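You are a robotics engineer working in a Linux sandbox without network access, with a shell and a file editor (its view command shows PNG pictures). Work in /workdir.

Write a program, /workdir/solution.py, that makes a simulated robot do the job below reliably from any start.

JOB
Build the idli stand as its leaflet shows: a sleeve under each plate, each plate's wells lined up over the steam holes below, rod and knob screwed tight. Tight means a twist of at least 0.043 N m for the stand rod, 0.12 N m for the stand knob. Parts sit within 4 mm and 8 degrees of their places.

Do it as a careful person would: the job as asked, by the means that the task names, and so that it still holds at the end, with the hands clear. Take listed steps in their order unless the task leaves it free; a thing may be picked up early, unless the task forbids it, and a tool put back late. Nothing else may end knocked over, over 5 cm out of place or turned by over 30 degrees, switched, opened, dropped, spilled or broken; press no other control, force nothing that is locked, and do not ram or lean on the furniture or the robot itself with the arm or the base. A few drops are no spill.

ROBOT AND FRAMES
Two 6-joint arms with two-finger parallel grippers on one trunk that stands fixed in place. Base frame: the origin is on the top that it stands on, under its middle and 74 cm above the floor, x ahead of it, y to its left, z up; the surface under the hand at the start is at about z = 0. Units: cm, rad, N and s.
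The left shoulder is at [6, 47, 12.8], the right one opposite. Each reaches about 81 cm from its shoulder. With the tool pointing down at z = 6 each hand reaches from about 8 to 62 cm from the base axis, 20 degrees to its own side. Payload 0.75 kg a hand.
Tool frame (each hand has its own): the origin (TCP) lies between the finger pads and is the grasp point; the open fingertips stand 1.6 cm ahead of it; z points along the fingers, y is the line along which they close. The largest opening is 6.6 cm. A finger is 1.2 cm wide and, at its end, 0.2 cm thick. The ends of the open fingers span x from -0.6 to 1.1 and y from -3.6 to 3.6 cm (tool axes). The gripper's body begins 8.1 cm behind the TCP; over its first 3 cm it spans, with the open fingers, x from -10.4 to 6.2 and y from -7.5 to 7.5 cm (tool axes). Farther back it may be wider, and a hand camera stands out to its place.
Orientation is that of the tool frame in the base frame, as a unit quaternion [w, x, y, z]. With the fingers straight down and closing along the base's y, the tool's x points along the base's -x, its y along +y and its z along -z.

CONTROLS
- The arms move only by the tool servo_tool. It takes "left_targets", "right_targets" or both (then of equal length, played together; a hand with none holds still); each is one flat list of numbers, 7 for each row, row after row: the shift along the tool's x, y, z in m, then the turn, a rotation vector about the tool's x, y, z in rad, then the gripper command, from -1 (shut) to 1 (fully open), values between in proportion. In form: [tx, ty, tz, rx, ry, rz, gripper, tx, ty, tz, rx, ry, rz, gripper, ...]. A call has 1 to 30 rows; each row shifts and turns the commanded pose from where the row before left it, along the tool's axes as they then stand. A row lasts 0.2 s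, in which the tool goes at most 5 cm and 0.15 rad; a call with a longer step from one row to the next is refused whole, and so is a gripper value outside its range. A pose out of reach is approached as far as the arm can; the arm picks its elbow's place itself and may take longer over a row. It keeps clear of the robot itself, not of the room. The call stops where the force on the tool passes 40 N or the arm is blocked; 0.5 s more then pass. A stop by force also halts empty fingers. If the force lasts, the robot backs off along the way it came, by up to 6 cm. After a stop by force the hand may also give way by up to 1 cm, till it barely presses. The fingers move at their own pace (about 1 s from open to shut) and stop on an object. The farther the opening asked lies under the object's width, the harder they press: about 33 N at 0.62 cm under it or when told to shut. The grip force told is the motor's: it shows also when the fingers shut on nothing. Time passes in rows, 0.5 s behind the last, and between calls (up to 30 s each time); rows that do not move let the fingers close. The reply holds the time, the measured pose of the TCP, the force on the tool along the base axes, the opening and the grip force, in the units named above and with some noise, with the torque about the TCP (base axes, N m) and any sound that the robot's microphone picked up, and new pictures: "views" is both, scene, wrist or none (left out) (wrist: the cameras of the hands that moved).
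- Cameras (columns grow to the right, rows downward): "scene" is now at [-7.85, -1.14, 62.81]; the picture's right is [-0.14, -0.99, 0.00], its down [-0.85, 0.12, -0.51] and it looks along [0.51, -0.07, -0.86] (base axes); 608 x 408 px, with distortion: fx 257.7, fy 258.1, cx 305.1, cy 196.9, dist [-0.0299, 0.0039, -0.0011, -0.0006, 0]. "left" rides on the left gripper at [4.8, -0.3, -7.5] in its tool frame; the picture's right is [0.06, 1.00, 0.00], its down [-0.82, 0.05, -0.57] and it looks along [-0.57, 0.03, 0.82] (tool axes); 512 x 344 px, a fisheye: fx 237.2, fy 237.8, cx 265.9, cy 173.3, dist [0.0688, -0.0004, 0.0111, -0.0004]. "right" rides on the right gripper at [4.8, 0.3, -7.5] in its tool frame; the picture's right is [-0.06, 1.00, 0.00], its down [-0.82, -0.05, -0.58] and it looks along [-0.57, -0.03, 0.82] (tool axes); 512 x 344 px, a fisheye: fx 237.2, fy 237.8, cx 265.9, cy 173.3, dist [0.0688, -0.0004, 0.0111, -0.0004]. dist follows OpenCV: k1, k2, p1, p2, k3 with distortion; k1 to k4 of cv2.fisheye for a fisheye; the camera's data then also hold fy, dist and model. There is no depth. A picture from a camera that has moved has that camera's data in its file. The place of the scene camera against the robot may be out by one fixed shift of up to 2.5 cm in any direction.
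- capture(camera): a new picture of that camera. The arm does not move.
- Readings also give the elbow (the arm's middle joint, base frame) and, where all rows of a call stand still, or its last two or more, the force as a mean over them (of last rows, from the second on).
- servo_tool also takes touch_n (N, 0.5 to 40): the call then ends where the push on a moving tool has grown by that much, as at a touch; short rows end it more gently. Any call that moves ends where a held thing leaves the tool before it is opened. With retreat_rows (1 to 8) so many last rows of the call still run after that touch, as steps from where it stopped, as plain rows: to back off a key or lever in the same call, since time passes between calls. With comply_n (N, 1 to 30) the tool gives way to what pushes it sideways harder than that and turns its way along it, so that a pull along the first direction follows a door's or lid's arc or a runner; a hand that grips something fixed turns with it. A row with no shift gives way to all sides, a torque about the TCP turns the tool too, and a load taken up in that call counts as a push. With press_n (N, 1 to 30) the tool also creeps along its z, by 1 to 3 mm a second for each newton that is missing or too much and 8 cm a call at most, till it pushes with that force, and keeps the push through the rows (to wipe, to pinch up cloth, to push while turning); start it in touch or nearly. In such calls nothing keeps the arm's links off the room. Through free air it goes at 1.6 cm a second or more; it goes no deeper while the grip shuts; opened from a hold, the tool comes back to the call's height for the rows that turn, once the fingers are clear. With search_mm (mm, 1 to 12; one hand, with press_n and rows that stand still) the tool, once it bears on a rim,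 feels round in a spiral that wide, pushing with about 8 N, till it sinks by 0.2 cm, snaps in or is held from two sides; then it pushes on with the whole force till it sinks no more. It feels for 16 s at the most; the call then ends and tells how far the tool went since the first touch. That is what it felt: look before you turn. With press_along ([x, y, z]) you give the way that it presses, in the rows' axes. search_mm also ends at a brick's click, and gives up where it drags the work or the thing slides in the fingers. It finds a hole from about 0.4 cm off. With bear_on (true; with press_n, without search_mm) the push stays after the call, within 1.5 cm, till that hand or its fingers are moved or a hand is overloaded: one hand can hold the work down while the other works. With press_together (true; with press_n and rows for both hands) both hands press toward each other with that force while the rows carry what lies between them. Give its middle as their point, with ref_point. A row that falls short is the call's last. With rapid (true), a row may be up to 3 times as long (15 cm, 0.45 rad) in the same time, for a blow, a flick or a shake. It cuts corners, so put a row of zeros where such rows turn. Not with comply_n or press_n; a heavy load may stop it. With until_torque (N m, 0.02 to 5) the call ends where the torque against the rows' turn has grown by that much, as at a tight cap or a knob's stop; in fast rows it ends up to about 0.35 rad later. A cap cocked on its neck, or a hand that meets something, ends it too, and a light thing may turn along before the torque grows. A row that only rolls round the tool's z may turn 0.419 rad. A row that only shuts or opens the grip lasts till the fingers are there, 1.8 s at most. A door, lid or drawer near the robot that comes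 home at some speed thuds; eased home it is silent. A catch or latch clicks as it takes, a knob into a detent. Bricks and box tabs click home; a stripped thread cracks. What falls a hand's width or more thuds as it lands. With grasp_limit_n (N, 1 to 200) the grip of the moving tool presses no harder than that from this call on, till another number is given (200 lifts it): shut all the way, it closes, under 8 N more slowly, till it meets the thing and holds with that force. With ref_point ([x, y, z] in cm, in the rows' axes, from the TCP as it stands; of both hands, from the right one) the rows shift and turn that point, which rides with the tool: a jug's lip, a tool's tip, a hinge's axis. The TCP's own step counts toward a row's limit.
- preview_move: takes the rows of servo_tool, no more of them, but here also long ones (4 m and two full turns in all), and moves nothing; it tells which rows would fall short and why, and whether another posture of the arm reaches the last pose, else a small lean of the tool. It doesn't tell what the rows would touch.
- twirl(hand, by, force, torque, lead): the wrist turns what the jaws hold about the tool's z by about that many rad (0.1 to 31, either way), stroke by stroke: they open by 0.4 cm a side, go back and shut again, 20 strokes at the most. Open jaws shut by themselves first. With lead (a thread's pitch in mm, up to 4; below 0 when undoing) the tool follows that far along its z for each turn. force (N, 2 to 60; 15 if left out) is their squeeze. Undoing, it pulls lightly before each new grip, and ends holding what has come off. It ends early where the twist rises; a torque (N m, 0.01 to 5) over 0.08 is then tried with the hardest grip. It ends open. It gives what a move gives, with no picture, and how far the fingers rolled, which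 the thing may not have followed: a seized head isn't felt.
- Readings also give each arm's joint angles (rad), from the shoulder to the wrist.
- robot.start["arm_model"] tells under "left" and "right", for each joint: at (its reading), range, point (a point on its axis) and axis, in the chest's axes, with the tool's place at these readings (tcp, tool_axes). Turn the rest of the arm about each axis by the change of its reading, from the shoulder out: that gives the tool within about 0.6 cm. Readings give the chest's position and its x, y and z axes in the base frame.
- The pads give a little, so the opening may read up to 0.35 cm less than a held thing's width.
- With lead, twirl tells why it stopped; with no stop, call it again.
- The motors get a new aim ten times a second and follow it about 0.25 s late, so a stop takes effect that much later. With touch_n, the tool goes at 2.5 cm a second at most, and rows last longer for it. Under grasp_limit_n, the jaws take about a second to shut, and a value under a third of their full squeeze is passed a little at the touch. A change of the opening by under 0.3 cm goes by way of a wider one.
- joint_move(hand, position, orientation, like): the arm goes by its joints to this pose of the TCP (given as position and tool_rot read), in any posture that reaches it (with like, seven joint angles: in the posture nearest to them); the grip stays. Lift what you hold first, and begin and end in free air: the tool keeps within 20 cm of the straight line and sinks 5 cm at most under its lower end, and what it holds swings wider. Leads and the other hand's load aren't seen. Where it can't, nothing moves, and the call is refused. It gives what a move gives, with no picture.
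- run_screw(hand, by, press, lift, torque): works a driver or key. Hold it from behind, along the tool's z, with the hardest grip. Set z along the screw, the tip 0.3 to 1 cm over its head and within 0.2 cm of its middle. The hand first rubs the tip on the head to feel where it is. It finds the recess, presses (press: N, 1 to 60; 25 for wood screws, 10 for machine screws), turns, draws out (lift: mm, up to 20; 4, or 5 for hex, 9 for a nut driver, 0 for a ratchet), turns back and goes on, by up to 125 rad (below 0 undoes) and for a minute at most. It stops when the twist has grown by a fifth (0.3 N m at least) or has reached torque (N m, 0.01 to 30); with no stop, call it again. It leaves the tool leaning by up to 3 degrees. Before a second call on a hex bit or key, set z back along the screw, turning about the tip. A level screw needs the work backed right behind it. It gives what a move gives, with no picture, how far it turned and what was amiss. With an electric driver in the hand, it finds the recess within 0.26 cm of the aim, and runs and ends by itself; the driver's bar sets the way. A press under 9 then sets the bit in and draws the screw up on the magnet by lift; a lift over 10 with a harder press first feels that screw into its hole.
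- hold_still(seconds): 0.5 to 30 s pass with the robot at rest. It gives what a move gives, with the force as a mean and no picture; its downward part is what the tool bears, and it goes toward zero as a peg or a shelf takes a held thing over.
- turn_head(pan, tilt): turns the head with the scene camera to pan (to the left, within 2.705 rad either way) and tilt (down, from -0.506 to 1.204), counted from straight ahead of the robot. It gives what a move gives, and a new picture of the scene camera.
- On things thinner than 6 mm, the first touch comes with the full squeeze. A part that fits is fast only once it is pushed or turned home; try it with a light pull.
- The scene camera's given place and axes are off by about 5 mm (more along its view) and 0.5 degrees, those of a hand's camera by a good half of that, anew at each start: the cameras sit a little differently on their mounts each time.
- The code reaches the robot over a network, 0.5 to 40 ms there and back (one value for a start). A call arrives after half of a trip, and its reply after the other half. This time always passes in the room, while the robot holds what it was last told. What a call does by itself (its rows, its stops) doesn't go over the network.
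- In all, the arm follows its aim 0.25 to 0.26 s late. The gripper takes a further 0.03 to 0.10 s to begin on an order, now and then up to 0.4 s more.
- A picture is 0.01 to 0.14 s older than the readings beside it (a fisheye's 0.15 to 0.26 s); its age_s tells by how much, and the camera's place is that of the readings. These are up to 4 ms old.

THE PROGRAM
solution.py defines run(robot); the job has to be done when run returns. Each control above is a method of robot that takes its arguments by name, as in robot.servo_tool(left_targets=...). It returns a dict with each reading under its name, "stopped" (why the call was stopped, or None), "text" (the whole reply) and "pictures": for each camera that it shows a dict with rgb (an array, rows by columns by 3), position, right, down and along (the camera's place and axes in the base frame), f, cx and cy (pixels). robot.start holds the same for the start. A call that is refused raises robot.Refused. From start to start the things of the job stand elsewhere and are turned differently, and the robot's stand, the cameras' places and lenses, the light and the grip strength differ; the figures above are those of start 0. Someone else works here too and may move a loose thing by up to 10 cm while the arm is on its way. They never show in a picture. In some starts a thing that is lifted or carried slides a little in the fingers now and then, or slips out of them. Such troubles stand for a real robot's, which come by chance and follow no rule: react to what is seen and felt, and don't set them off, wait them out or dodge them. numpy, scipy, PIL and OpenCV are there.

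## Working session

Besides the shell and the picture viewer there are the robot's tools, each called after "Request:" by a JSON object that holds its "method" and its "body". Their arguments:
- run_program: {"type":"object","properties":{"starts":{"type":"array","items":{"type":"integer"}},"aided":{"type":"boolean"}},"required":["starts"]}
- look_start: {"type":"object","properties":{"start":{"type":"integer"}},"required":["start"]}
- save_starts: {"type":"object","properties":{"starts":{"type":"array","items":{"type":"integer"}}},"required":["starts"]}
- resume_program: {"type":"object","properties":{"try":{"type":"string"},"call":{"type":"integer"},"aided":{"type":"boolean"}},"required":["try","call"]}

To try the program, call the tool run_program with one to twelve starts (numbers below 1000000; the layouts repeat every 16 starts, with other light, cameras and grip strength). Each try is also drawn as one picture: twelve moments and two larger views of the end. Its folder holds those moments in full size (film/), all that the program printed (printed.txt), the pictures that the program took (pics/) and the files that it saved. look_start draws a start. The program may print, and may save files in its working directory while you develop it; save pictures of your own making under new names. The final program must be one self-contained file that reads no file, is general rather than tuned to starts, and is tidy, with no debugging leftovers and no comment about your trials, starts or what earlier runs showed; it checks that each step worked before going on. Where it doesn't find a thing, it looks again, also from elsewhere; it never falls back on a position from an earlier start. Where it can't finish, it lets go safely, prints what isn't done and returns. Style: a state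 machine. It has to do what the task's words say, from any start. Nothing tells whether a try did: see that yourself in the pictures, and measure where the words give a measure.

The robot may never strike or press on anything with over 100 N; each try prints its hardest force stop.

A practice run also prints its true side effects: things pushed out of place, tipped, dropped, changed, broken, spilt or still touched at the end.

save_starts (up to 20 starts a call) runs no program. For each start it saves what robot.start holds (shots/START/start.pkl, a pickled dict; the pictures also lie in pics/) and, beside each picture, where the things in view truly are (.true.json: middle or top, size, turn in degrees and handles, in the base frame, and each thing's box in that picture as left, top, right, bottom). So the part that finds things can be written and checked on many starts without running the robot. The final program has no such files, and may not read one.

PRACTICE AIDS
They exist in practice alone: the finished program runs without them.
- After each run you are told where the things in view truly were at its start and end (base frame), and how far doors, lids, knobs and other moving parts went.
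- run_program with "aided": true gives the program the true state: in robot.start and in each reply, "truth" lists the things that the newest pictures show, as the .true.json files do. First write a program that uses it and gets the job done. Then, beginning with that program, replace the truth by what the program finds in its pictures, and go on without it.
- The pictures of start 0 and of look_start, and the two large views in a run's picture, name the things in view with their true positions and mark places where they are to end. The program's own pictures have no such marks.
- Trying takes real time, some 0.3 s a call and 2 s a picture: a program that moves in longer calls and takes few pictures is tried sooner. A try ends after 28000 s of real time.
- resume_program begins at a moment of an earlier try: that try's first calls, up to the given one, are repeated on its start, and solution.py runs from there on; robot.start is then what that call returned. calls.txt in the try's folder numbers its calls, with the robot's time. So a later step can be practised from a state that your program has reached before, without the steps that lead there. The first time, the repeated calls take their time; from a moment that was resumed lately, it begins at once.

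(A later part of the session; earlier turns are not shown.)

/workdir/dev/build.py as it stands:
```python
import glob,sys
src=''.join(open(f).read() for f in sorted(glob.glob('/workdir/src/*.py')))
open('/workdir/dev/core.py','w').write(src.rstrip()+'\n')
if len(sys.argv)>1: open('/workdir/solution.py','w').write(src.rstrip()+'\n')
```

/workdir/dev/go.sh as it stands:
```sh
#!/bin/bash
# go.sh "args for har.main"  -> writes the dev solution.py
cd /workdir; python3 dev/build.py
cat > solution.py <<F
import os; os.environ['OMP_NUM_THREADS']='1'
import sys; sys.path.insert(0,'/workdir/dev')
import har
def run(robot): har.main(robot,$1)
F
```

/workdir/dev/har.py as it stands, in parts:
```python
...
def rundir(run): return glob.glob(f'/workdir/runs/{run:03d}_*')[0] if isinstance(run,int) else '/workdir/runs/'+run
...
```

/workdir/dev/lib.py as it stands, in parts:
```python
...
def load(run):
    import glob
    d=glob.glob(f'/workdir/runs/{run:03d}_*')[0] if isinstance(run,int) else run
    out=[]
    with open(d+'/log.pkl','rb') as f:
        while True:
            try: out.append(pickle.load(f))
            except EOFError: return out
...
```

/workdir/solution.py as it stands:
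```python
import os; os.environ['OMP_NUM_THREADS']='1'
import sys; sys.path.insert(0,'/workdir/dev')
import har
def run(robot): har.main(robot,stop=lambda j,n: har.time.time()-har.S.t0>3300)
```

Request:
{"method": "run_program", "body": {"starts": [21]}}

```text
start 21: the program ran to its end; ended at 878 s after 599 calls; force stops 0; side effects: none; picture: runs/041_start21/film.png
truly, at the start (base frame, cm): idli stand foot middle [30.6, -6.7, 0.9], turned -71.0 degrees; spacer sleeve middle [36.6, -19.1, 1.4], turned 103.0 degrees; idli plate middle [28.6, 10.6, 1.2], turned -90.0 degrees; spacer sleeve middle [13.4, -14.7, 1.4], turned 170.0 degrees; idli plate middle [32.1, -32.2, 1.2], turned -34.0 degrees; spacer sleeve middle [46.5, -11.6, 2.4], turned -55.0 degrees; idli plate middle [22.6, 30.4, 1.2], turned -55.0 degrees; spacer sleeve middle [17.7, -13.3, 1.4], turned -12.0 degrees; idli plate middle [21.0, -60.3, 1.2], turned 149.0 degrees; spacer sleeve middle [47.9, 11.1, 1.4], turned -141.0 degrees; idli plate middle [48.2, 30.3, 1.2], turned -170.0 degrees; spacer sleeve middle [9.0, -11.3, 1.4], turned -153.0 degrees; idli plate middle [54.7, -42.3, 1.2], turned 113.0 degrees; stand rod middle [44.7, -1.1, 11.6], turned -91.0 degrees; stand knob middle [29.4, -18.8, 1.6], turned -126.0 degrees; sleeve holder middle [44.8, -8.2, 2.0], turned -91.0 degrees
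truly, at the end (base frame, cm): idli stand foot middle [30.4, -6.8, 0.9], turned -106.0 degrees; idli plate middle [30.5, -6.8, 4.6], turned -59.0 degrees; idli plate middle [30.4, -6.8, 7.7], turned -119.0 degrees; idli plate middle [30.4, -6.9, 10.8], turned -60.0 degrees; idli plate middle [30.4, -6.7, 20.1], turned -119.0 degrees; spacer sleeve middle [30.4, -6.8, 18.7], turned 52.0 degrees; idli plate middle [30.4, -6.9, 13.9], turned 122.0 degrees; idli plate middle [30.3, -6.8, 17.0], turned -179.0 degrees; stand rod middle [30.4, -6.8, 11.2], turned -109.0 degrees; stand knob middle [30.4, -6.8, 22.2], turned 133.0 degrees
SOUND 143 thud
pick: the fingers did not close on the sleeve
The idli stand is built.
calls 599 real 2359 stack 14 troubles Counter({11: 1})
```

```bash
cd /workdir; ls runs/041_start21 | head -20; grep -c CRASH runs/041_start21/trace.txt; cat runs/041_start21/printed.txt; wc -l runs/041_start21/trace.txt
```

```text
calls.txt
film
film.png
job_0000_clear_view.pkl
job_0002_map_table.pkl
job_0004_calibrate.pkl
job_0030_survey.pkl
job_0031_choose.pkl
job_0031_pick.pkl
job_0031_plan.pkl
job_0044_bring_rod.pkl
job_0044_choose.pkl
job_0050_insert_rod.pkl
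job_0061_release.pkl
job_0063_check.pkl
job_0065_survey.pkl
job_0067_choose.pkl
job_0067_hold_foot.pkl
job_0075_screw_rod.pkl
job_0110_check_rod.pkl
0
SOUND 143 thud
pick: the fingers did not close on the sleeve
The idli stand is built.
calls 599 real 2359 stack 14 troubles Counter({11: 1})
904 runs/041_start21/trace.txt
```

View /workdir/runs/041_start21/film.png

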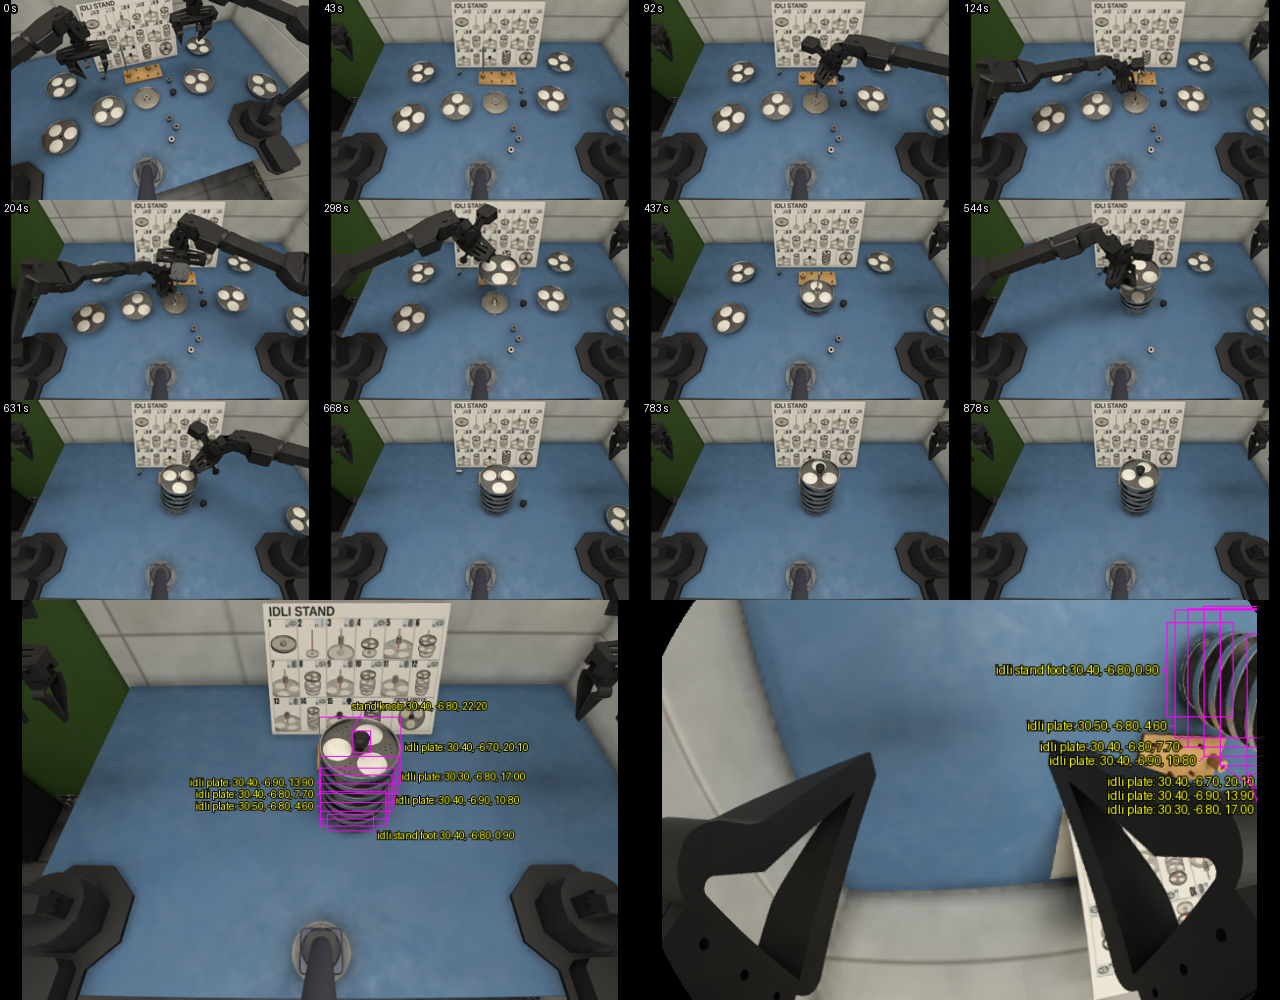

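```bash
cd /workdir; python3 dev/build.py x; grep -n -E "^ *(13[0-9]|14[0-9]) " runs/041_start21/trace.txt | cut -c1-200 | head -40; grep -n -B25 -A25 "did not close" runs/041_start21/trace.txt | cut -c1-200
```

```text
152: 132     seek measure_load q0.74 s0.67 d[ 0.01  0.   -0.02] r[ 0.1 -0.2 -0.1]
153: 132     seek measure_load q0.72 s0.69 d[-0.33  0.   -0.49] r[ 0.1 -0.1 -0.1]
154: 132     seek measure_load q0.17 s0.70 d[-0.38  0.01 -0.21] r[-0.1 -1.1  0.1]
155: 132     seek measure_load q0.11 s0.84 d[ 0.08  0.   -0.05] r[ 0.1  0.6 -0. ]
156: 132     held sleeve [28.73 -0.46 24.3 ] tilt 0.6 yaw -15.2 w 1.94 
157: 132     seek <genexpr> q0.64 s1.00 d[0.03 0.03 0.08] r[ 0. -0. -0.]
158: 132     intersect [30.79 -6.24 21.74] miss 0.03 moved [0.03 0.02 0.04] 
159: 132     pinpoint the top of the rod [30.79 -6.24 21.74] 
160: 132 == thread n=1 right t=248 real=491
161: 135     slide r z 25.6 miss [ 0.08 -0.09  0.05] [ 0.2  0.1 -0. ] F [2.0, 3.7, 0.4]
162: 136     slide r z 24.5 miss [ 0.06 -0.1   0.04] [ 0.2 -0.1 -0.1] F [-0.6, -0.7, 1.3]
163: 137     seek measure_load q0.80 s0.67 d[ 0.01  0.01 -0.  ] r[-0.1  0.1  0. ]
164: 137     seek measure_load q0.80 s0.67 d[-0.34  0.01 -0.48] r[-0.1  0.2  0.1]
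165: 137     seek measure_load q0.24 s0.72 d[-0.22 -0.   -0.07] r[ 0.  -0.7 -0. ]
166: 137     seek measure_load q0.09 s0.84 d[0.   0.01 0.  ] r[-0.1  0.   0.1]
167: 137     held sleeve [30.84 -6.34 23.68] tilt 0.2 yaw -15.2 w 1.94 
168: 138     slide r z 23.1 miss [ 0.13  0.   -0.03] [-0.3  0.2 -0.2] F [0.5, 0.8, 1.6]
169: 139     seek measure_load q0.80 s0.67 d[-0.    0.01 -0.  ] r[-0.1 -0.   0.1]
170: 139     seek measure_load q0.79 s0.67 d[-0.35  0.01 -0.47] r[-0.1  0.1  0.1]
171: 139     seek measure_load q0.22 s0.70 d[-0.45 -0.01 -0.39] r[ 0.1 -0.4 -0.1]
172: 139     seek measure_load q0.08 s0.94 d[ 0.25 -0.    0.02] r[ 0.   0.9 -0. ]
173: 139     held sleeve [30.9  -6.23 22.21] tilt 0.3 yaw -15.2 w 1.94 
174: 139 == lower n=1 right t=254 real=504
175: 140     slide r z 21.5 miss [0.11 0.11 0.02] [-0.1 -0.  -0.1] F [0.8, 1.5, 1.8]
176: 141     slide r z 13.3 miss [0.13 0.14 0.05] [ 0.  -0.1 -0.2] F [1.1, -0.5, 1.5]
177: 142     slide r z 12.1 miss [0.12 0.15 0.07] [ 0.1 -0.1 -0.1] F [1.8, 0.2, 1.1]
178: 142 == release n=1 right t=258 real=512
179: 144     slide r z 17.0 miss [ 0.14 -0.02  0.04] [-0.2 -0.1 -0.1] F [2.2, 4.0, -0.2]
180: 144     let go
181: 144 == check n=2 right t=261 real=514
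182: 146     seek find_seated q0.67 s1.00 d[-0.08  0.02 -0.02] r[-0. -0.  0.]
183: 146 == survey n=2 right t=263 real=518
184: 149   loose ppppppssksss foot [30.79 -6.24] 
185: 149 == choose n=2 right t=267 real=524
186: 149 == plan n=2 right t=267 real=524
187: 149    left plate [28.82 10.53  1.19] az-105 t30 
188: 149 == pick n=2 left t=267 real=524
665- 439     held plate [31.12 -6.64 21.09] tilt 0.3 yaw 209.6 w 0.03 
666- 439 == lower n=10 right t=626 real=1475
667- 440     slide r z 21.9 miss [-0.    0.03  0.06] [ 0.1 -0.   0. ] F [0.4, 0.3, 0.9]
668- 441     slide r z 20.6 miss [ 0.06  0.01 -0.  ] [ 0.1 -0.1 -0.1] F [0.0, 0.1, 0.5]
669- 442     slide r z 19.4 miss [0.01 0.02 0.05] [ 0.1 -0.1 -0.1] F [0.9, 0.6, 0.5]
670- 442 == release n=10 right t=630 real=1483
671- 444     slide r z 24.6 miss [-0.07  0.12  0.46] [ 0.5 -0.1 -0.1] F [1.2, 1.3, -1.3]
672- 444     let go
673- 444 == check n=11 right t=633 real=1490
674- 446     plates [([30.92, -6.66, 15.78], 'yaw 90.0 q0.86', '')]
675- 446 == survey n=11 right t=635 real=1497
676- 449   loose psk foot [30.89 -6.61] 
677- 449 == choose n=11 right t=639 real=1508
678- 449 == plan n=11 right t=639 real=1508
679- 449    left sleeve [48.11 11.05  1.4 ] az0 t35 
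680- 449 == pick n=11 left t=639 real=1508
681- 451     seek refit q0.64 s1.00 d[ 0.08 -0.2  -0.08] r[ 0. -0.  0.]
682- 451     refit 0.64
683- 451     inspect sleeve [48.19 10.85  1.32] 
684- 452     slide l z 5.3 miss [-0.23 -1.12  0.31] [-0.8 -1.   0.1] F [-1.9, 3.4, 0.3]
685- 453     seek refit q0.60 s1.00 d[ 0.17  0.23 -0.08] r[ 0. -0.  0.]
686- 453     refit 0.60
687- 453     inspect sleeve [48.37 11.08  1.24] 
688- 454     slide l z 3.3 miss [ 0.11 -0.22  0.02] [-0.2 -0.4  0.3] F [0.5, -1.0, 1.3]
689- 455     slide l z 2.2 miss [-0.07 -0.11  0.03] [0.1 0.  0.2] F [-0.1, -0.3, 1.7]
690: 456 TROUBLE the fingers did not close on the sleeve
691- 456 == recover n=11 left t=649 real=1534
692- 459     slide l z 7.0 miss [-0.24 -0.16  0.1 ] [-0.3 -0.1  0. ] F [2.1, -4.1, -1.6]
693- 459 == survey n=11 left t=651 real=1540
694- 461   loose pkS foot [30.89 -6.61] 
695- 461 == choose n=11 left t=654 real=1549
696- 461 == plan n=11 left t=654 real=1549
697- 461 == look_closer n=11 left t=654 real=1549
698- 465     examine [49.52 10.94  1.1 ] -> ('sleeve', array([49.48, 10.92,  1.11]), array([ 0.41,  0.91, -0.  ]), '')
699- 465 == survey n=11 left t=661 real=1570
700- 468   loose pkS foot [30.89 -6.61] 
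701- 468 == choose n=11 left t=668 real=1585
702- 468 == plan n=11 left t=668 real=1585
703- 468    left sleeve [49.48 10.92  1.11] az-114 t0 
704- 468 == pick n=11 left t=668 real=1585
705- 470     seek refit q0.64 s1.00 d[ 0.08 -0.04  0.02] r[ 0.  -0.  17.4]
706- 470     seek refit q0.35 s1.00 d[-0.04 -0.22 -0.01] r[0.  0.  3.4]
707- 470     refit 0.71
708- 470     inspect sleeve [49.55 10.99  1.13] 
709- 471     slide l z 5.1 miss [ 0.   -0.23 -0.02] [ 0.  -0.2 -0.1] F [0.2, -1.1, 1.2]
710- 472     seek refit q0.78 s1.00 d[-0.    0.09 -0.04] r[ 0.  -0.   3.1]
711- 472     seek refit q0.55 s1.00 d[-0.03  0.16 -0.04] r[0.  0.  4.4]
712- 472     refit 0.55
713- 472     inspect sleeve [49.38 10.98  1.09] 
714- 473     slide l z 3.2 miss [-0.   -0.12 -0.08] [ 0.1  0.3 -0.1] F [-0.2, 0.0, 1.7]
715- 474     slide l z 2.1 miss [0.02 0.03 0.27] [-0.1 -0.4 -0.1] F [6.0, -5.3, -1.0]
```

```bash
cd /workdir; grep -E "^ *(45[0-9]) " runs/041_start21/calls.txt | cut -c1-260; ls runs/041_start21/pics | grep png | awk -F_ '$1>=445 && $1<=466' | tr '\n' ' '; sed -n 1,200p dev/pic.py | head -30; grep -n "def pick" -A95 src/80_job* | head -150
```

```text
450 642.8 s servo_tool
451 642.8 s capture
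452 644.4 s servo_tool
453 645.1 s servo_tool
454 646.5 s servo_tool
455 647.6 s servo_tool
456 648.7 s servo_tool
457 648.7 s capture
458 649.6 s servo_tool
459 651.2 s servo_tool
445_right.png 453_right.png 456_scene.png 458_right.png 460_right.png 465_right.png # pic.py RUN x0 y0 w h scale cols calls... -> pics/m.png (from log.pkl)
import sys; sys.path.insert(0,'/workdir/dev')
import har,cv2,numpy as np,os
from lib import load
d=har.rundir(int(sys.argv[1])); L=load(d); off=int(open(d+'/offset').read()) if os.path.exists(d+'/offset') else 0
x,y,w,h=map(int,sys.argv[2:6]); sc=float(sys.argv[6]); cols=int(sys.argv[7]); ims=[]
for c in sys.argv[8:]:
    P=L[int(c)-off][2]['pictures']; im=np.ascontiguousarray(list(P.values())[0]['rgb'][y:y+h,x:x+w,::-1])
    im=cv2.resize(im,None,fx=sc,fy=sc,interpolation=cv2.INTER_CUBIC); cv2.putText(im,c,(4,14),0,0.45,(0,255,255),1); ims.append(im)
H=max(i.shape[0] for i in ims);W=max(i.shape[1] for i in ims)
ims=[cv2.copyMakeBorder(i,0,H-i.shape[0],0,W-i.shape[1],0) for i in ims]
while len(ims)%cols: ims.append(0*ims[0])
cv2.imwrite('/workdir/pics/m.png',np.vstack([np.hstack(ims[i:i+cols]) for i in range(0,len(ims),cols)]))
249:    def pick(self):
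250-        hand, part = self.hand, self.part
251-        part.failures, part.examined = part.failures + 1, False
252-        hold = hand.take_hold(part, self.grip)
253-        self.bench.loose.remove(part)
254-        self.bench.rod_in_holder &= part.kind != "rod"
255-        hand.arm.load, self.misses, self.taken = Thing(part.kind, hold), 0, True
256-        hand.draw(7 * Z)
257-        hand.look()
258-        slid = part.place[2] + 7 - hand.held.place[2]
259-        if slid > 1.5:
260-            hand.draw(slid * Z)
261-        return self.choose
262-
263-    def put_down(self):
264-        """Sets the load down on the place chosen for it, or else where it was taken."""
265-        hand, part = self.hand, self.part
266-        if self.aside is not None:
267-            part.pose = self.aside
268-        goal = part.pose @ inverse(hand.arm.load.pose)
269-        hand.go(raised(goal, 7))
270-        hand.arm.home_in(raised(goal, 4), hand.arm.load.place, 0.1)
271-        hand.arm.slide(raised(goal, 0.1), 4, free=False)
272-        self.bench.loose.append(part)
273-        self.bench.rod_in_holder |= part.kind == "rod" and not part.lying
274-        self.taken = False
275-        hand.let_go(part.kind)
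276-        raise Trouble(f"the {part.kind} was put down to be taken anew")
277-
278-    def choose_seat(self):
279-        """Settles how the load is to go on; returns the tool's pose as it enters."""
280-        arm, (seats, entry) = self.hand.arm, self.seats()
281-        holds = ways_up(self.part, arm.load.pose)
282-        cost, falls = fit_costs(arm, arm.load.kind, holds, seats, entry, self.bench.things)
283-        way, spin = cheapest(list(np.ndindex(cost.shape)), cost, f"fit the {arm.load.kind}")
284-        arm.load.pose, self.part.pose = holds[way], ways_up(self.part, self.part.pose)[way]
285-        self.seat, self.fall = seats[spin], falls[way, spin]
286-        return raised(self.seat, entry - self.seat[2, 3]) @ inverse(arm.load.pose)
287-
288-    # The rod.
289-
290-    def tip_at(self, height, aside=0 * Z):
291-        """The tool's pose when the tip of the rod is so high over the hole of the foot, and so far beside it."""
292-        tip = self.bench.foot.place + (BOSS_TOP + height) * Z + aside
293-        return pose(tip, self.seat[:3, :3]) @ inverse(self.hand.arm.load.pose)
294-
295-    def off_hole(self):
296-        """The tool's pose from which its camera shows the hole of the foot beside the tip of the rod."""
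297-        return self.tip_at(0) @ pose((0.4, 1.5, -4.5))
298-
299-    def peck(self, aside, push):
300-        """Lowers the tip of the rod on the foot, aiming so far below its top; returns how deep it gets.
301-        An arm that meets resistance yields outward and swings the rod in the fingers: that is undone."""
302-        hand, arm = self.hand, self.hand.arm
303-        arm.home_in(self.tip_at(0.5, aside), arm.load.place, 0.08, (2.2, 1, 0))
304-        arm.slide(self.tip_at(-push, aside), 3, free=False)
305-        back = self.bench.foot.place + BOSS_TOP * Z + aside - hand.held.place
306-        if norm(back[:2]) > 0.3:
307-            arm.slide(self.tip_at(-push, aside + back * (1, 1, 0)), 3, free=False)
308-        return back[2] - GIVE * push
309-
310-    def bring_rod(self):
311-        """Holds the rod over the foot and feels, beside the hole, how high the foot is for this arm."""
312-        self.misses += 1
313-        self.choose_seat()
314-        self.hand.go(self.off_hole())
315-        if not self.hand.find_hole():
316-            foot, depth = self.bench.foot, self.peck(0.7 * self.hand.arm.tool[:3, 1], 0.6)
317-            foot.pose[2, 3] = np.clip(foot.place[2] - depth, -0.4, 0.4)
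318-        return self.insert_rod
319-
320-    def insert_rod(self):
321-        """Tries the hole at several spots, first a little beyond where the camera sees it, since glare
322-        shortens the dark tip.  The rod is in when it sinks well, or when the foot comes up with it."""
323-        hand, arm = self.hand, self.hand.arm
324-        across = arm.tool[:3, 1]
325-        for beyond, beside in ((0.1, 0), (0.1, 0), (0.22, 0), (0, 0), (0.1, 0.14), (0.1, -0.14)):
326-            hand.draw(2 * Z)
327-            arm.slide(self.off_hole())
328-            caught = hand.find_hole()
329-            if self.peck(beyond * np.cross(across, Z) + beside * across, 0.85) > 0.35 or caught:
330-                arm.slide(raised(arm.tool, 0.05), 3, free=False)
331-                self.top, self.bench.foot.pose[2, 3] = self.bench.foot.place, 0
332-                return self.release
333-        raise Trouble("the rod does not go into the foot")
334-
335-    def hold_foot(self):
336-        """One hand holds the foot, and draws it a little way if the other cannot stand upright over it."""
337-        bench, foot, options = self.bench, self.bench.foot, []
338-        shifts = np.vstack([0 * Z] + [length * level(AZIMUTHS) for length in (1.5, 2.5, 3.3, 4, 6, 9, 12)])
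339-        small = np.array([part.middle for part in bench.loose if part.small] + [-99 * X])
340-        crowding = np.maximum(12 - cdist(foot.place + shifts, small).min(1), 0)
341-        lengths, others = norm(shifts, axis=1), [thing for thing in bench.things if thing not in (foot, *bench.stack)]
342-        for hand in self.hands:
343-            room = Room(hand.arm, others, FULL_OPENING)
344-            clear = room.gaps(foot.place + np.linspace(0.3 * shifts, shifts, 8)).min(0) > FOOT_RADIUS + 0.4
```

```bash
cd /workdir; python3 - <<'E'
import sys; sys.path.insert(0,'dev')
import har,numpy as np
from lib import load
L=load(har.rundir(41))
for c in range(449,461):
    n,a,r=L[c][:3]
    t=a.get('left_targets')
    print(c,n,{k:v for k,v in a.items() if 'targets' not in k}, None if t is None else np.round(np.array(t).reshape(-1,7)[:,6],2)[[0,-1]], r.get('left_position'), r.get('left_grip_width'), r.get('left_grip_force'), r.get('left_contact_force'), list(r.get('pictures',{})))
E
python3 dev/pic.py 41 130 100 280 244 2 2 451 453 457; grep -n "def take_hold" -A62 src/*
```

```text
449 capture {'camera': 'scene'} None None None None None ['scene']
450 servo_tool {} [0.27 0.27] [43.83, 9.03, 9.8] 4.18 0.1 [-2.8, 2.4, 0.9] []
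451 capture {'camera': 'left'} None None None None None ['left']
452 servo_tool {} [0.27 0.27] [47.61, 9.16, 5.85] 4.18 0.1 [-1.9, 3.4, 0.3] []
453 servo_tool {'views': 'wrist'} [0.27 0.27] [47.62, 9.15, 5.85] 4.18 0.1 [-1.6, 3.3, 0.4] ['left']
454 servo_tool {} [0.27 0.27] [48.12, 10.24, 3.56] 4.18 0.1 [0.5, -1.0, 1.3] []
455 servo_tool {} [0.27 0.27] [47.94, 10.34, 2.46] 4.18 0.0 [-0.1, -0.3, 1.7] []
456 servo_tool {'grasp_limit_n': 200} [-1. -1.] [47.92, 10.36, 2.39] 2.75 28.9 [-0.3, -0.4, 2.5] []
457 capture {'camera': 'left'} None None None None None ['left']
458 servo_tool {'grasp_limit_n': 200} [0.32 0.32] [47.93, 10.37, 2.32] 4.35 0.1 [-0.2, -0.3, 1.7] []
459 servo_tool {} [0.32 0.32] [44.28, 10.28, 7.35] 4.35 0.0 [2.1, -4.1, -1.6] []
460 servo_tool {} [1. 1.] [30.74, 44.88, 28.29] 6.6 0.1 [2.5, -1.5, 1.6] []
src/75_skills.py:189:    def take_hold(self, part, grip):
src/75_skills.py-190-        """Looks at a part, comes down round it and shuts the fingers on it."""
src/75_skills.py-191-        arm, way = self.arm, HANDLING[part.kind]
src/75_skills.py-192-        arm.span = way.opening
src/75_skills.py-193-        if part.kind == "rod" and not part.lying:
src/75_skills.py-194-            top = carry(part.pose, ROD_LENGTH * Z)
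src/75_skills.py-195-            part.pose = shifted(part.pose, self.find_stub(raised(grip, 9), top) - top)
src/75_skills.py-196-            self.go(backed_off(same_grip(part, grip)))
src/75_skills.py-197-            arm.slide(raised(same_grip(part, grip), 2.5), 10)
src/75_skills.py-198-        else:
src/75_skills.py-199-            self.go(backed_off(grip))
src/75_skills.py-200-            self.inspect(part, near=False)
src/75_skills.py-201-            arm.slide(raised(same_grip(part, grip), 3), 10)
src/75_skills.py-202-            self.inspect(part, near=True)
src/75_skills.py-203-        grip = same_grip(part, grip)
src/75_skills.py-204-        arm.home_in(grip, PAD, 0.25)
src/75_skills.py-205-        hold = inverse(arm.tool) @ part.pose
src/75_skills.py-206-        hold[1, 3] = (inverse(grip) @ part.pose)[1, 3]
src/75_skills.py-207-        self.shut_on(part.kind, hold)
src/75_skills.py-208-        return hold
src/75_skills.py-209-
src/75_skills.py-210-    def upright_over(self, place):
src/75_skills.py-211-        """The tool pose, with the wrist's last joint half way, that points straight down at a place."""
src/75_skills.py-212-        return placed(pointing(heading(place - SHOULDER[self.arm.side]), [0])[..., 0, :, :], 0 * Z, place)
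src/75_skills.py-213-
src/75_skills.py-214-    def straddle(self, place):
src/75_skills.py-215-        """Comes straight down till the open fingers stand round a screw."""
src/75_skills.py-216-        self.go(self.upright_over(place + 4 * Z))
src/75_skills.py-217-        self.arm.home_in(self.upright_over(place), 0 * Z, 0.1, (2.3, 1, 0))
src/75_skills.py-218-        self.arm.rest()
src/75_skills.py-219-
src/75_skills.py-220-    def wind_back(self, kind, place):
src/75_skills.py-221-        """Opens the fingers round a screw and turns the wrist back for a new stroke."""
src/75_skills.py-222-        arm = self.arm
src/75_skills.py-223-        arm.set_opening(HANDLING[kind].width + 1.2, then=rolling(-STROKE / 2 - arm.joints[5]))
src/75_skills.py-224-        off = arm.tool[:3, 3] - place
src/75_skills.py-225-        if not -SCREWED_IN - 0.4 < off[2] < 0.5 or norm(off[:2]) > 0.3:
src/75_skills.py-226-            arm.home_in(shifted(arm.tool, -off), 0 * Z, 0.15)
src/75_skills.py-227-            arm.rest()
src/75_skills.py-228-
src/75_skills.py-229-    def shut_on(self, kind, hold=DOWN, force=200, then=np.zeros((0, 6))):
src/75_skills.py-230-        self.arm.set_opening(0, force, then)
src/75_skills.py-231-        if abs(self.arm.opening - grip_width(kind, hold)) > 0.45:
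src/75_skills.py-232-            raise Trouble(f"the fingers did not close on the {kind}")
src/75_skills.py-233-
src/75_skills.py-234-    def run_in(self, kind, place, depth, force):
src/75_skills.py-235-        """Turns a screw in by so much, with a grip so light that it slips if the screw seats."""
src/75_skills.py-236-        advance = PITCH * STROKE / (2 * np.pi)
src/75_skills.py-237-        for _ in range(round(depth / advance)):
src/75_skills.py-238-            self.wind_back(kind, place)
src/75_skills.py-239-            self.shut_on(kind, force=force, then=rolling(STROKE, advance))
src/75_skills.py-240-
src/75_skills.py-241-    def tighten(self, kind, place, torque, rate):
src/75_skills.py-242-        """Turns a screw with the hardest grip till it resists with this torque three times running."""
src/75_skills.py-243-        for _ in range(4):
src/75_skills.py-244-            self.wind_back(kind, place)
src/75_skills.py-245-            self.shut_on(kind)
src/75_skills.py-246-            if all(self.arm.run_rows(rolling(angle, rate=rate), until_torque=torque) for angle in (3.2, 0.6, 0.6)):
src/75_skills.py-247-                return
src/75_skills.py-248-        raise Trouble(f"the {kind} does not get tight")
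src/75_skills.py-249-
src/75_skills.py-250-    def leave_screw(self, kind):
src/75_skills.py-251-        self.arm.set_opening(HANDLING[kind].release, then=rolling(-self.arm.joints[5]))
```

View /workdir/pics/m.png

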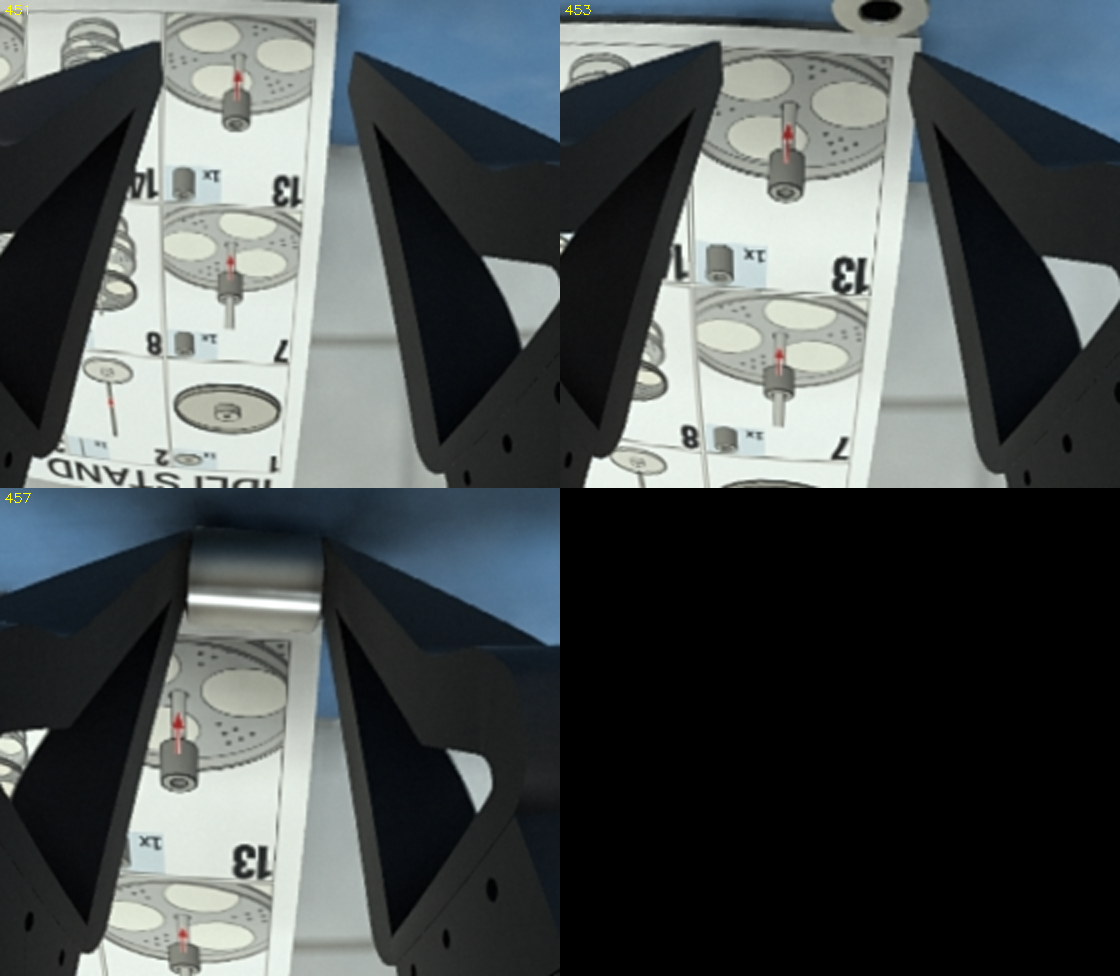

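```bash
cd /workdir; dev/go.sh "stop=lambda j,n: har.time.time()-har.S.t0>3300"
```

```text
(no output)
```

Request:
{"method": "run_program", "body": {"starts": [23]}}

```text
start 23: the program ran to its end; ended at 796 s after 583 calls; force stops 0; side effects: none; picture: runs/042_start23/film.png
truly, at the start (base frame, cm): idli stand foot middle [30.2, 0.4, 0.9], turned 165.0 degrees; spacer sleeve middle [41.1, 28.8, 1.4], turned -98.0 degrees; idli plate middle [29.2, 16.0, 1.2], turned -90.0 degrees; spacer sleeve middle [21.6, -9.8, 1.4], turned -157.0 degrees; idli plate middle [34.4, -24.3, 1.2], turned -25.0 degrees; spacer sleeve middle [15.8, -18.6, 1.4], turned 153.0 degrees; idli plate middle [10.6, 28.5, 1.2], turned -165.0 degrees; spacer sleeve middle [43.8, 10.2, 1.4], turned 77.0 degrees; idli plate middle [32.4, -49.9, 1.2], turned -138.0 degrees; spacer sleeve middle [52.0, 26.0, 1.4], turned -87.0 degrees; idli plate middle [36.9, 43.2, 1.2], turned 83.0 degrees; spacer sleeve middle [43.7, 18.1, 1.4], turned -46.0 degrees; idli plate middle [56.7, -42.5, 1.2], turned -63.0 degrees; stand rod middle [43.5, 4.6, 11.6], turned -90.0 degrees; stand knob middle [8.0, -0.2, 1.6], turned 70.0 degrees; sleeve holder middle [43.7, -2.4, 2.0], turned -90.0 degrees
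truly, at the end (base frame, cm): idli stand foot middle [28.6, -1.7, 0.9], turned -180.0 degrees; idli plate middle [28.5, -1.6, 4.6], turned -74.0 degrees; idli plate middle [28.6, -1.6, 7.7], turned -15.0 degrees; idli plate middle [28.6, -1.6, 10.8], turned -74.0 degrees; idli plate middle [28.6, -1.6, 17.0], turned 46.0 degrees; spacer sleeve middle [28.6, -1.7, 18.7], turned -83.0 degrees; idli plate middle [28.5, -1.6, 13.9], turned -16.0 degrees; idli plate middle [28.7, -1.6, 20.1], turned -14.0 degrees; stand rod middle [28.6, -1.7, 11.2], turned -90.0 degrees; stand knob middle [28.6, -1.7, 22.8], turned -20.0 degrees
pick: the sleeve is not where it was
screw_knob: there is no way to turn the knob
screw_knob: there is no way to turn the knob
screw_knob: there is no way to turn the knob
screw_knob: there is no way to turn the knob
screw_knob: there is no way to turn the knob
screw_knob: there is no way to turn the knob
screw_knob: there is no way to turn the knob
screw_knob: there is no way to turn the knob
screw_knob: there is no way to turn the knob
Not done: tighten the knob
calls 583 real 2254 stack 14 troubles Counter({14: 9, 3: 1})
```

```bash
cd /workdir; python3 dev/build.py x; grep -n "hold_foot" -A40 runs/042_start23/trace.txt | cut -c1-180 | head -70; grep -n "== screw_knob" -B12 -A10 runs/042_start23/trace.txt | cut -c1-180 | head -50; sed -n 335,520p src/80_job*
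```

```text
91:  79 == hold_foot n=1 left t=130 real=242
92-  81     seek refit q0.68 s0.81 d[-0.24 -0.33 -0.09] r[-0.1 -0.   0. ]
93-  81     refit 0.68
94-  81     inspect foot [30.57 -0.02  0.48] 
95-  82     slide l z 5.2 miss [-0.09 -0.15 -0.02] [ 0.1 -0.5 -0.2] F [-1.2, 1.7, 1.1]
96-  83     seek refit q0.77 s0.69 d[0.19 0.18 0.12] r[-0.1 -0.1  0. ]
97-  83     refit 0.77
98-  83     inspect foot [30.76  0.16  0.59] 
99-  84     slide l z 3.5 miss [ 0.04 -0.04 -0.02] [ 0.1 -0.1  0. ] F [-1.4, -0.5, 1.2]
100-  85     slide l z 2.4 miss [ 0.07 -0.09  0.04] [ 0.1 -0.1  0.2] F [0.0, 0.7, 2.8]
101-  87     slide l z 2.4 miss [0.37 0.17 0.01] [-0.3  0.2  0.5] F [-0.8, 4.6, 1.3]
102-  88     seek refit q0.39 s0.63 d[ 0.87  1.01 -0.08] r[-0.  0. -0.]
103-  88     refit 0.39
104-  88     inspect foot [29.63 -2.29  0.51] 
105-  88 == screw_rod n=1 right t=144 real=269
106-  90     seek <genexpr> q0.65 s1.00 d[-0.29  0.28  0.22] r[0. 0. 0.]
107-  92     seek <genexpr> q0.60 s1.00 d[-0.12  0.02  0.53] r[-0.  0.  0.]
108-  92     intersect [29.4  -1.94 22.48] miss 0.02 moved [-0.23  0.35  0.18] 
109-  92     pinpoint the top of the rod [29.4  -1.94 22.48] 
110-  95     slide r z 22.8 miss [ 0.08 -0.15  0.46] [ 0.2 -0.4 -0.3] F [4.6, 6.3, 2.9]
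111-  96     slide r z 21.5 miss [-0.17  0.02  0.18] [0.2 0.1 0.1] F [4.0, 6.2, 2.9]
112-  97     slide r z 20.5 miss [ 0.13 -0.16  0.16] [ 0.3 -0.3 -0.1] F [2.4, 2.0, -0.5]
113-  98     slide r z 22.8 miss [-0.12  0.16 -0.21] [-0.2  0.2 -0.3] F [-3.1, -6.1, -3.5]
114-  99     slide r z 21.5 miss [ 0.24 -0.07  0.13] [-0.1 -0.3 -0.3] F [3.0, 6.9, 2.4]
115- 100     slide r z 20.5 miss [-0.14  0.07  0.03] [-0.1  0.2  0.3] F [3.7, 6.3, 2.6]
116- 101     slide r z 22.8 miss [ 0.16 -0.02 -0.18] [-0.2  0.1 -0.1] F [-3.7, -5.7, -3.5]
117- 102     slide r z 21.5 miss [-0.09 -0.    0.12] [ 0.4 -0.2 -0. ] F [3.4, 7.0, 2.3]
118- 103     slide r z 20.5 miss [-0.02 -0.06  0.29] [ 0.  -0.1 -0. ] F [3.1, 6.4, 1.4]
119- 106     roll 5.4 {'grasp_limit_n': 15} None q6 2.69 M [-0.14, 0.01, 0.05] F [0.4, 1.3, 2.6] [29.37 -2.09 20.63] 0.71
120- 108     roll 5.4 {'grasp_limit_n': 15} None q6 2.70 M [-0.16, 0.02, -0.02] F [0.1, 0.5, 2.1] [29.36 -2.07 20.62] 0.71
121- 110     roll 5.4 {'grasp_limit_n': 15} None q6 2.70 M [0.02, 0.03, 0.03] F [-1.4, -4.0, -0.5] [29.35 -2.08 20.46] 0.68
122- 112     roll 5.4 {'grasp_limit_n': 15} None q6 2.70 M [-0.05, 0.05, -0.02] F [-1.3, -1.5, 2.2] [29.34 -2.09 20.33] 0.68
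123- 114     roll 5.4 {'grasp_limit_n': 15} None q6 2.71 M [-0.04, -0.01, 0.01] F [-1.0, -2.5, 0.7] [29.35 -2.08 20.13] 0.68
124- 116     roll 5.4 {'grasp_limit_n': 15} None q6 2.70 M [0.09, 0.0, 0.03] F [-0.5, 0.5, 0.3] [29.37 -2.03 20.07] 0.71
125- 118     roll 5.4 {'grasp_limit_n': 15} None q6 2.69 M [-0.01, 0.03, 0.02] F [-0.1, 0.8, 1.6] [29.35 -2.02 19.91] 0.71
126- 121     roll 3.2 {'until_torque': 0.055} stopped in row 3 (ri q6 -2.44 M [0.12, -0.04, -0.05] F [-0.8, -1.6, -0.3] [29.36 -2.08 19.82] 0.68
127- 122     roll 0.6 {'until_torque': 0.055} stopped in row 3 (ri q6 -2.38 M [0.09, -0.05, -0.08] F [-1.8, -1.6, -0.1] [29.35 -2.1  19.82] 0.68
128- 123     roll 0.6 {'until_torque': 0.055} stopped in row 3 (ri q6 -2.31 M [0.08, -0.08, -0.06] F [-2.0, -1.8, -0.2] [29.35 -2.15 19.8 ] 0.68
129- 124     roll 0.9 {} None q6 -1.42 M [-0.01, -0.03, 0.07] F [0.0, 0.2, 1.5] [29.35 -2.15 19.8 ] 0.68
130- 125     roll 1.4 {'grasp_limit_n': 200} None q6 0.00 M [0.06, -0.04, -0.01] F [-0.9, -1.4, -1.5] [29.35 -2.15 19.81] 3.47
131- 126     slide r z 24.8 miss [ 0.08  0.09 -0.37] [-0.4  0.2 -0.1] F [-2.1, -4.2, -2.6]
888- 560     seek <genexpr> q0.91 s0.41 d[ 0.09 -0.05  0.07] r[ 0.2 -0.   0.2]
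889- 560     seek <genexpr> q0.91 s0.41 d[ 0.03 -0.05 -0.04] r[ 0.2 -0.   0.2]
890- 560     below q0.91 gap 2.34
891- 560 == lower n=13 right t=785 real=2191
892- 560 == release n=13 right t=785 real=2191
893- 562     slide r z 28.8 miss [-0.06 -0.07  0.27] [ 0.2 -0.1  0.1] F [1.0, 0.5, -1.7]
894- 562     let go
895- 562 == check n=14 right t=788 real=2203
896- 564     seek find_seated q0.69 s1.00 d[-0.03  0.06  0.04] r[-0.  0.  0.]
897- 564 == survey n=14 right t=789 real=2209
898- 566   loose  foot [29.25 -1.73] 
899- 566 == choose n=14 right t=792 real=2218
900: 566 == screw_knob n=14 right t=792 real=2218
901- 566 TROUBLE there is no way to turn the knob
902- 566 == recover n=14 right t=792 real=2218
903- 567 == survey n=14 right t=792 real=2221
904- 569   loose  foot [29.25 -1.73] 
905- 569 == choose n=14 right t=794 real=2225
906: 569 == screw_knob n=14 right t=794 real=2225
907- 569 TROUBLE there is no way to turn the knob
908- 569 == recover n=14 right t=794 real=2225
909- 570 == survey n=14 right t=794 real=2228
910- 571   loose  foot [29.25 -1.73] 
911- 571 == choose n=14 right t=794 real=2229
912: 571 == screw_knob n=14 right t=794 real=2229
913- 571 TROUBLE there is no way to turn the knob
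914- 571 == recover n=14 right t=794 real=2229
915- 572 == survey n=14 right t=794 real=2232
916- 573   loose  foot [29.25 -1.73] 
917- 573 == choose n=14 right t=794 real=2233
918: 573 == screw_knob n=14 right t=794 real=2233
919- 573 TROUBLE there is no way to turn the knob
920- 573 == recover n=14 right t=794 real=2233
921- 574 == survey n=14 right t=794 real=2236
922- 575   loose  foot [29.25 -1.73] 
923- 575 == choose n=14 right t=794 real=2237
924: 575 == screw_knob n=14 right t=794 real=2237
925- 575 TROUBLE there is no way to turn the knob
926- 575 == recover n=14 right t=794 real=2237
927- 576 == survey n=14 right t=794 real=2240
928- 577   loose  foot [29.25 -1.73] 
929- 577 == choose n=14 right t=794 real=2242
930: 577 == screw_knob n=14 right t=794 real=2242
931- 577 TROUBLE there is no way to turn the knob
932- 577 == recover n=14 right t=794 real=2242
933- 578 == survey n=14 right t=794 real=2244
934- 579   loose  foot [29.25 -1.73] 
935- 579 == choose n=14 right t=794 real=2246
936: 579 == screw_knob n=14 right t=794 real=2246
937- 579 TROUBLE there is no way to turn the knob
    def hold_foot(self):
        """One hand holds the foot, and draws it a little way if the other cannot stand upright over it."""
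        bench, foot, options = self.bench, self.bench.foot, []
        shifts = np.vstack([0 * Z] + [length * level(AZIMUTHS) for length in (1.5, 2.5, 3.3, 4, 6, 9, 12)])
        small = np.array([part.middle for part in bench.loose if part.small] + [-99 * X])
        crowding = np.maximum(12 - cdist(foot.place + shifts, small).min(1), 0)
        lengths, others = norm(shifts, axis=1), [thing for thing in bench.things if thing not in (foot, *bench.stack)]
        for hand in self.hands:
            room = Room(hand.arm, others, FULL_OPENING)
            clear = room.gaps(foot.place + np.linspace(0.3 * shifts, shifts, 8)).min(0) > FOOT_RADIUS + 0.4
            farther = norm((foot.place + shifts - SHOULDER[hand.arm.other.side])[:, :2], axis=1)
            cost = (room.cost(hand.upright_over(foot.place + shifts + 27 * Z)) + np.clip(farther - 59, 0, 6)
                    + 0.4 * lengths + 10 * (lengths > 4.2) + 0.3 * crowding)
            cost = np.where(clear | (lengths == 0), cost, np.inf)
            options += [(price, hand, shift) for price, shift in zip(cost, shifts)]
        _, self.hand, shift = cheapest(options, [option[0] for option in options], "turn the rod")
        helper, turning = self.helper, Thing("turning hand", shifted(foot.pose, shift))
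        tools, cost = grip_costs(helper.arm, foot, bench.things)
        cost += Room(helper.arm, others + [turning], 2).cost(shifted(tools, shift), 0.3)
        helper.take_hold(foot, cheapest(tools, cost, "hold the foot"))
        if shift.any():
            helper.arm.slide(shifted(helper.arm.tool, shift), 4, free=False)
        bench.move_stand(foot.place + shift)
        helper.inspect(foot, near=False)
        bench.move_stand(foot.place)
        foot.pose = standing(*foot.place[:2])
        return self.screw_rod

    def screw_rod(self):
        """Runs the rod in with a light grip, and then turns it with the hardest till the fingers slip."""
        hand = self.hand
        hand.arm.span = HANDLING["rod"].opening
        top = hand.find_rod_top(hand.upright_over(self.bench.rod_top + 4 * Z))
        to_go, place = top[2] - self.heights.setdefault("rod", top[2]) + SCREWED_IN, top - 2.0 * Z
        hand.straddle(place)
        hand.run_in("rod", place, min(to_go, SCREWED_IN), 15)
        hand.tighten("rod", place, 0.055, 0.15)
        hand.arm.run_rows(rolling(0.9, rate=0.1))
        hand.leave_screw("rod")
        self.helper.let_go("foot")
        self.bench.stack[0].pose[2, 3] = SEATS[0] - SCREWED_IN
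        return self.check_rod

    def check_rod(self):
        """A rod that is tight has sunk by the length of its thread."""
        top = self.hand.find_rod_top(self.hand.upright_over(self.bench.rod_top + 4 * Z))
        if self.heights["rod"] - top[2] < SCREWED_IN / 2:
            raise Trouble("the rod has not sunk")
        self.tight.add("rod")
        return self.survey

    # Sleeves, plates and knob.

    def aim(self):
        self.misses += 1
        self.top = self.hand.find_rod_top(raised(self.choose_seat(), 3.5))
        self.seat = shifted(self.seat, self.top - self.bench.rod_top)
        self.seat[:2, 3] = self.top[:2]
        return self.thread

    def tool_at(self, depth):
        """The tool's pose when the rod's top is so far inside the hole of the load."""
        load = self.hand.arm.load
        return pose(self.top - (HANDLING[load.kind].mouth + depth) * Z, self.seat[:3, :3]) @ inverse(load.pose)

    def entry(self):
        """Where the top of the rod is, seen from the mouth of the load's hole."""
        load = self.hand.held
        return self.top - carry(load.pose, HANDLING[load.kind].mouth * Z)

    def is_on_rod(self):
        """Looks whether the load has gone on.  The knob goes only a little way, so it is measured
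        against the top plate."""
        hand, view = self.hand, self.hand.look()
        if hand.arm.load.kind == "knob":
            gap = SEATS[-1] - SEATS[-2]
            fit = hand.match_below(view, self.bench.plates[-1], gap)
            if fit.quality > 0.5:
                return hand.held.place[2] - fit.pose[2, 3] < gap + 0.3
        return self.entry()[2] > HANDLING[hand.arm.load.kind].entered

    def thread(self):
        """Brings the hole of the load over the top of the rod and on to it.  If two pushes seem to
        fail, a light pull shows whether it has caught after all."""
        hand, arm = self.hand, self.hand.arm
        way = HANDLING[arm.load.kind]
        hand.go(self.tool_at(-3))
        self.over_rod = True
        for heights in ((1.1, 0), (2.3, 1, 0), (2.3, 1, 0)):
            arm.home_in(self.tool_at(-0.5), carry(arm.load.pose, way.mouth * Z), 0.12, heights)
            hand.look()
            if norm(self.entry()[:2]) < 0.17:
                break
        for push in (0.9, 1.4, -1.2):
            arm.slide(self.tool_at(push), 3, free=False)
            if self.is_on_rod():
                return self.lower
        hand.draw(2 * Z)
        self.over_rod = False
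        return self.choose

    def lower(self):
        arm = self.hand.arm
        goal = raised(self.seat, self.fall) @ inverse(arm.load.pose)
        start = (arm.tool - goal)[2, 3]
        for height, speed in ((start - 1.5, 3), (1.2, 7), (0, 4), (0, 3)):
            if 0 <= height < (arm.tool - goal)[2, 3] - 0.25:
                arm.slide(raised(goal, height), speed, free=False)
        return self.release

    def release(self):
        kind, stack = self.wanted, self.bench.stack
        stack.append(Thing(kind, standing(*self.top[:2], SEATS[len(stack)], heading(self.seat[:, 0]))))
        self.over_rod = False
        self.hand.let_go(kind)
        return self.check

    def check(self):
        """Looks whether the part sits in its place."""
        bench, part = self.bench, self.bench.stack[-1]
        self.hand.arm.span = FULL_OPENING
        fit = self.hand.find_seated(part)
        if not fit:
            bench.stack.pop()
            raise Trouble(f"the {part.kind} is not on the stand")
        self.taken = False
        if part.kind == "plate":
            part.pose = standing(*part.place, heading(fit.pose[:, 0]))
            if len(bench.plates) > 1:
                error = wrap(heading(part.pose[:, 0]) - heading(bench.plates[-2].pose[:, 0]) - WELL_STEP / 2, WELL_STEP)
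                if max(abs(error), abs(self.twist + error)) > 4.5 * DEG:
                    return self.turn_plate
                self.twist += error
        return self.survey

    def turn_plate(self):
        """Takes the top plate by its rim once more and sets it down as it should be turned."""
        bench, hand, plate = self.bench, self.hand, self.bench.stack[-1]
        if not self.is_patient():
            raise Trouble("a plate does not line up")
        tools, cost = grip_costs(hand.arm, plate, bench.things)
        hold = hand.take_hold(plate, cheapest(tools, cost, "turn the plate"))
        self.top[:2] = plate.place[:2]
        bench.stack.pop()
        hand.arm.load, self.over_rod = Thing("plate", hold), True
        hand.look()
        seats, _ = self.seats()
        self.seat = seats[abs(wrap(heading(seats[:, :, 0]) - heading(hand.held.pose[:, 0]))).argmin()]
        self.seat[:3, 3] = hand.held.place
        hand.arm.slide(raised(self.seat, 0.6) @ inverse(hand.arm.load.pose), 4, free=False)
        hand.look()
        return self.lower

    def screw_knob(self):
        bench, knob = self.bench, self.bench.stack[-1]
        others = [thing for thing in bench.things if thing not in (knob, bench.stack[0])]
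        costs = [Room(hand.arm, others, FULL_OPENING).cost(hand.upright_over(knob.place + np.outer([3, 7], Z))).max()
                 for hand in self.hands]
        hand = self.hand = cheapest(self.hands, costs, "turn the knob")
        hand.arm.span = HANDLING["knob"].opening
        place = hand.find_knob(knob)
        to_go = place[2] - self.heights.setdefault("knob", place[2]) + SCREWED_IN
        place = place + 3.3 * Z
        hand.straddle(place)
        hand.run_in("knob", place, min(to_go, SCREWED_IN), 8)
        hand.tighten("knob", place, 0.18, 0.08)
        hand.leave_screw("knob")
        knob.pose[2, 3] = SEATS[-1] - SCREWED_IN
        return self.check_knob

    def check_knob(self):
        if self.heights["knob"] - self.hand.find_knob(self.bench.stack[-1])[2] < SCREWED_IN / 2:
            raise Trouble("the knob has not sunk")
        self.tight.add("knob")
        return self.survey

    # The ends.

    def recover(self):
        """Frees the hands after a trouble."""
        arm = self.hand.arm
        with contextlib.suppress(Trouble):
            self.hand.look()
        if self.over_rod and (not arm.load or self.entry()[2] > HANDLING[arm.load.kind].entered):
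            return self.release
        self.over_rod = False
```

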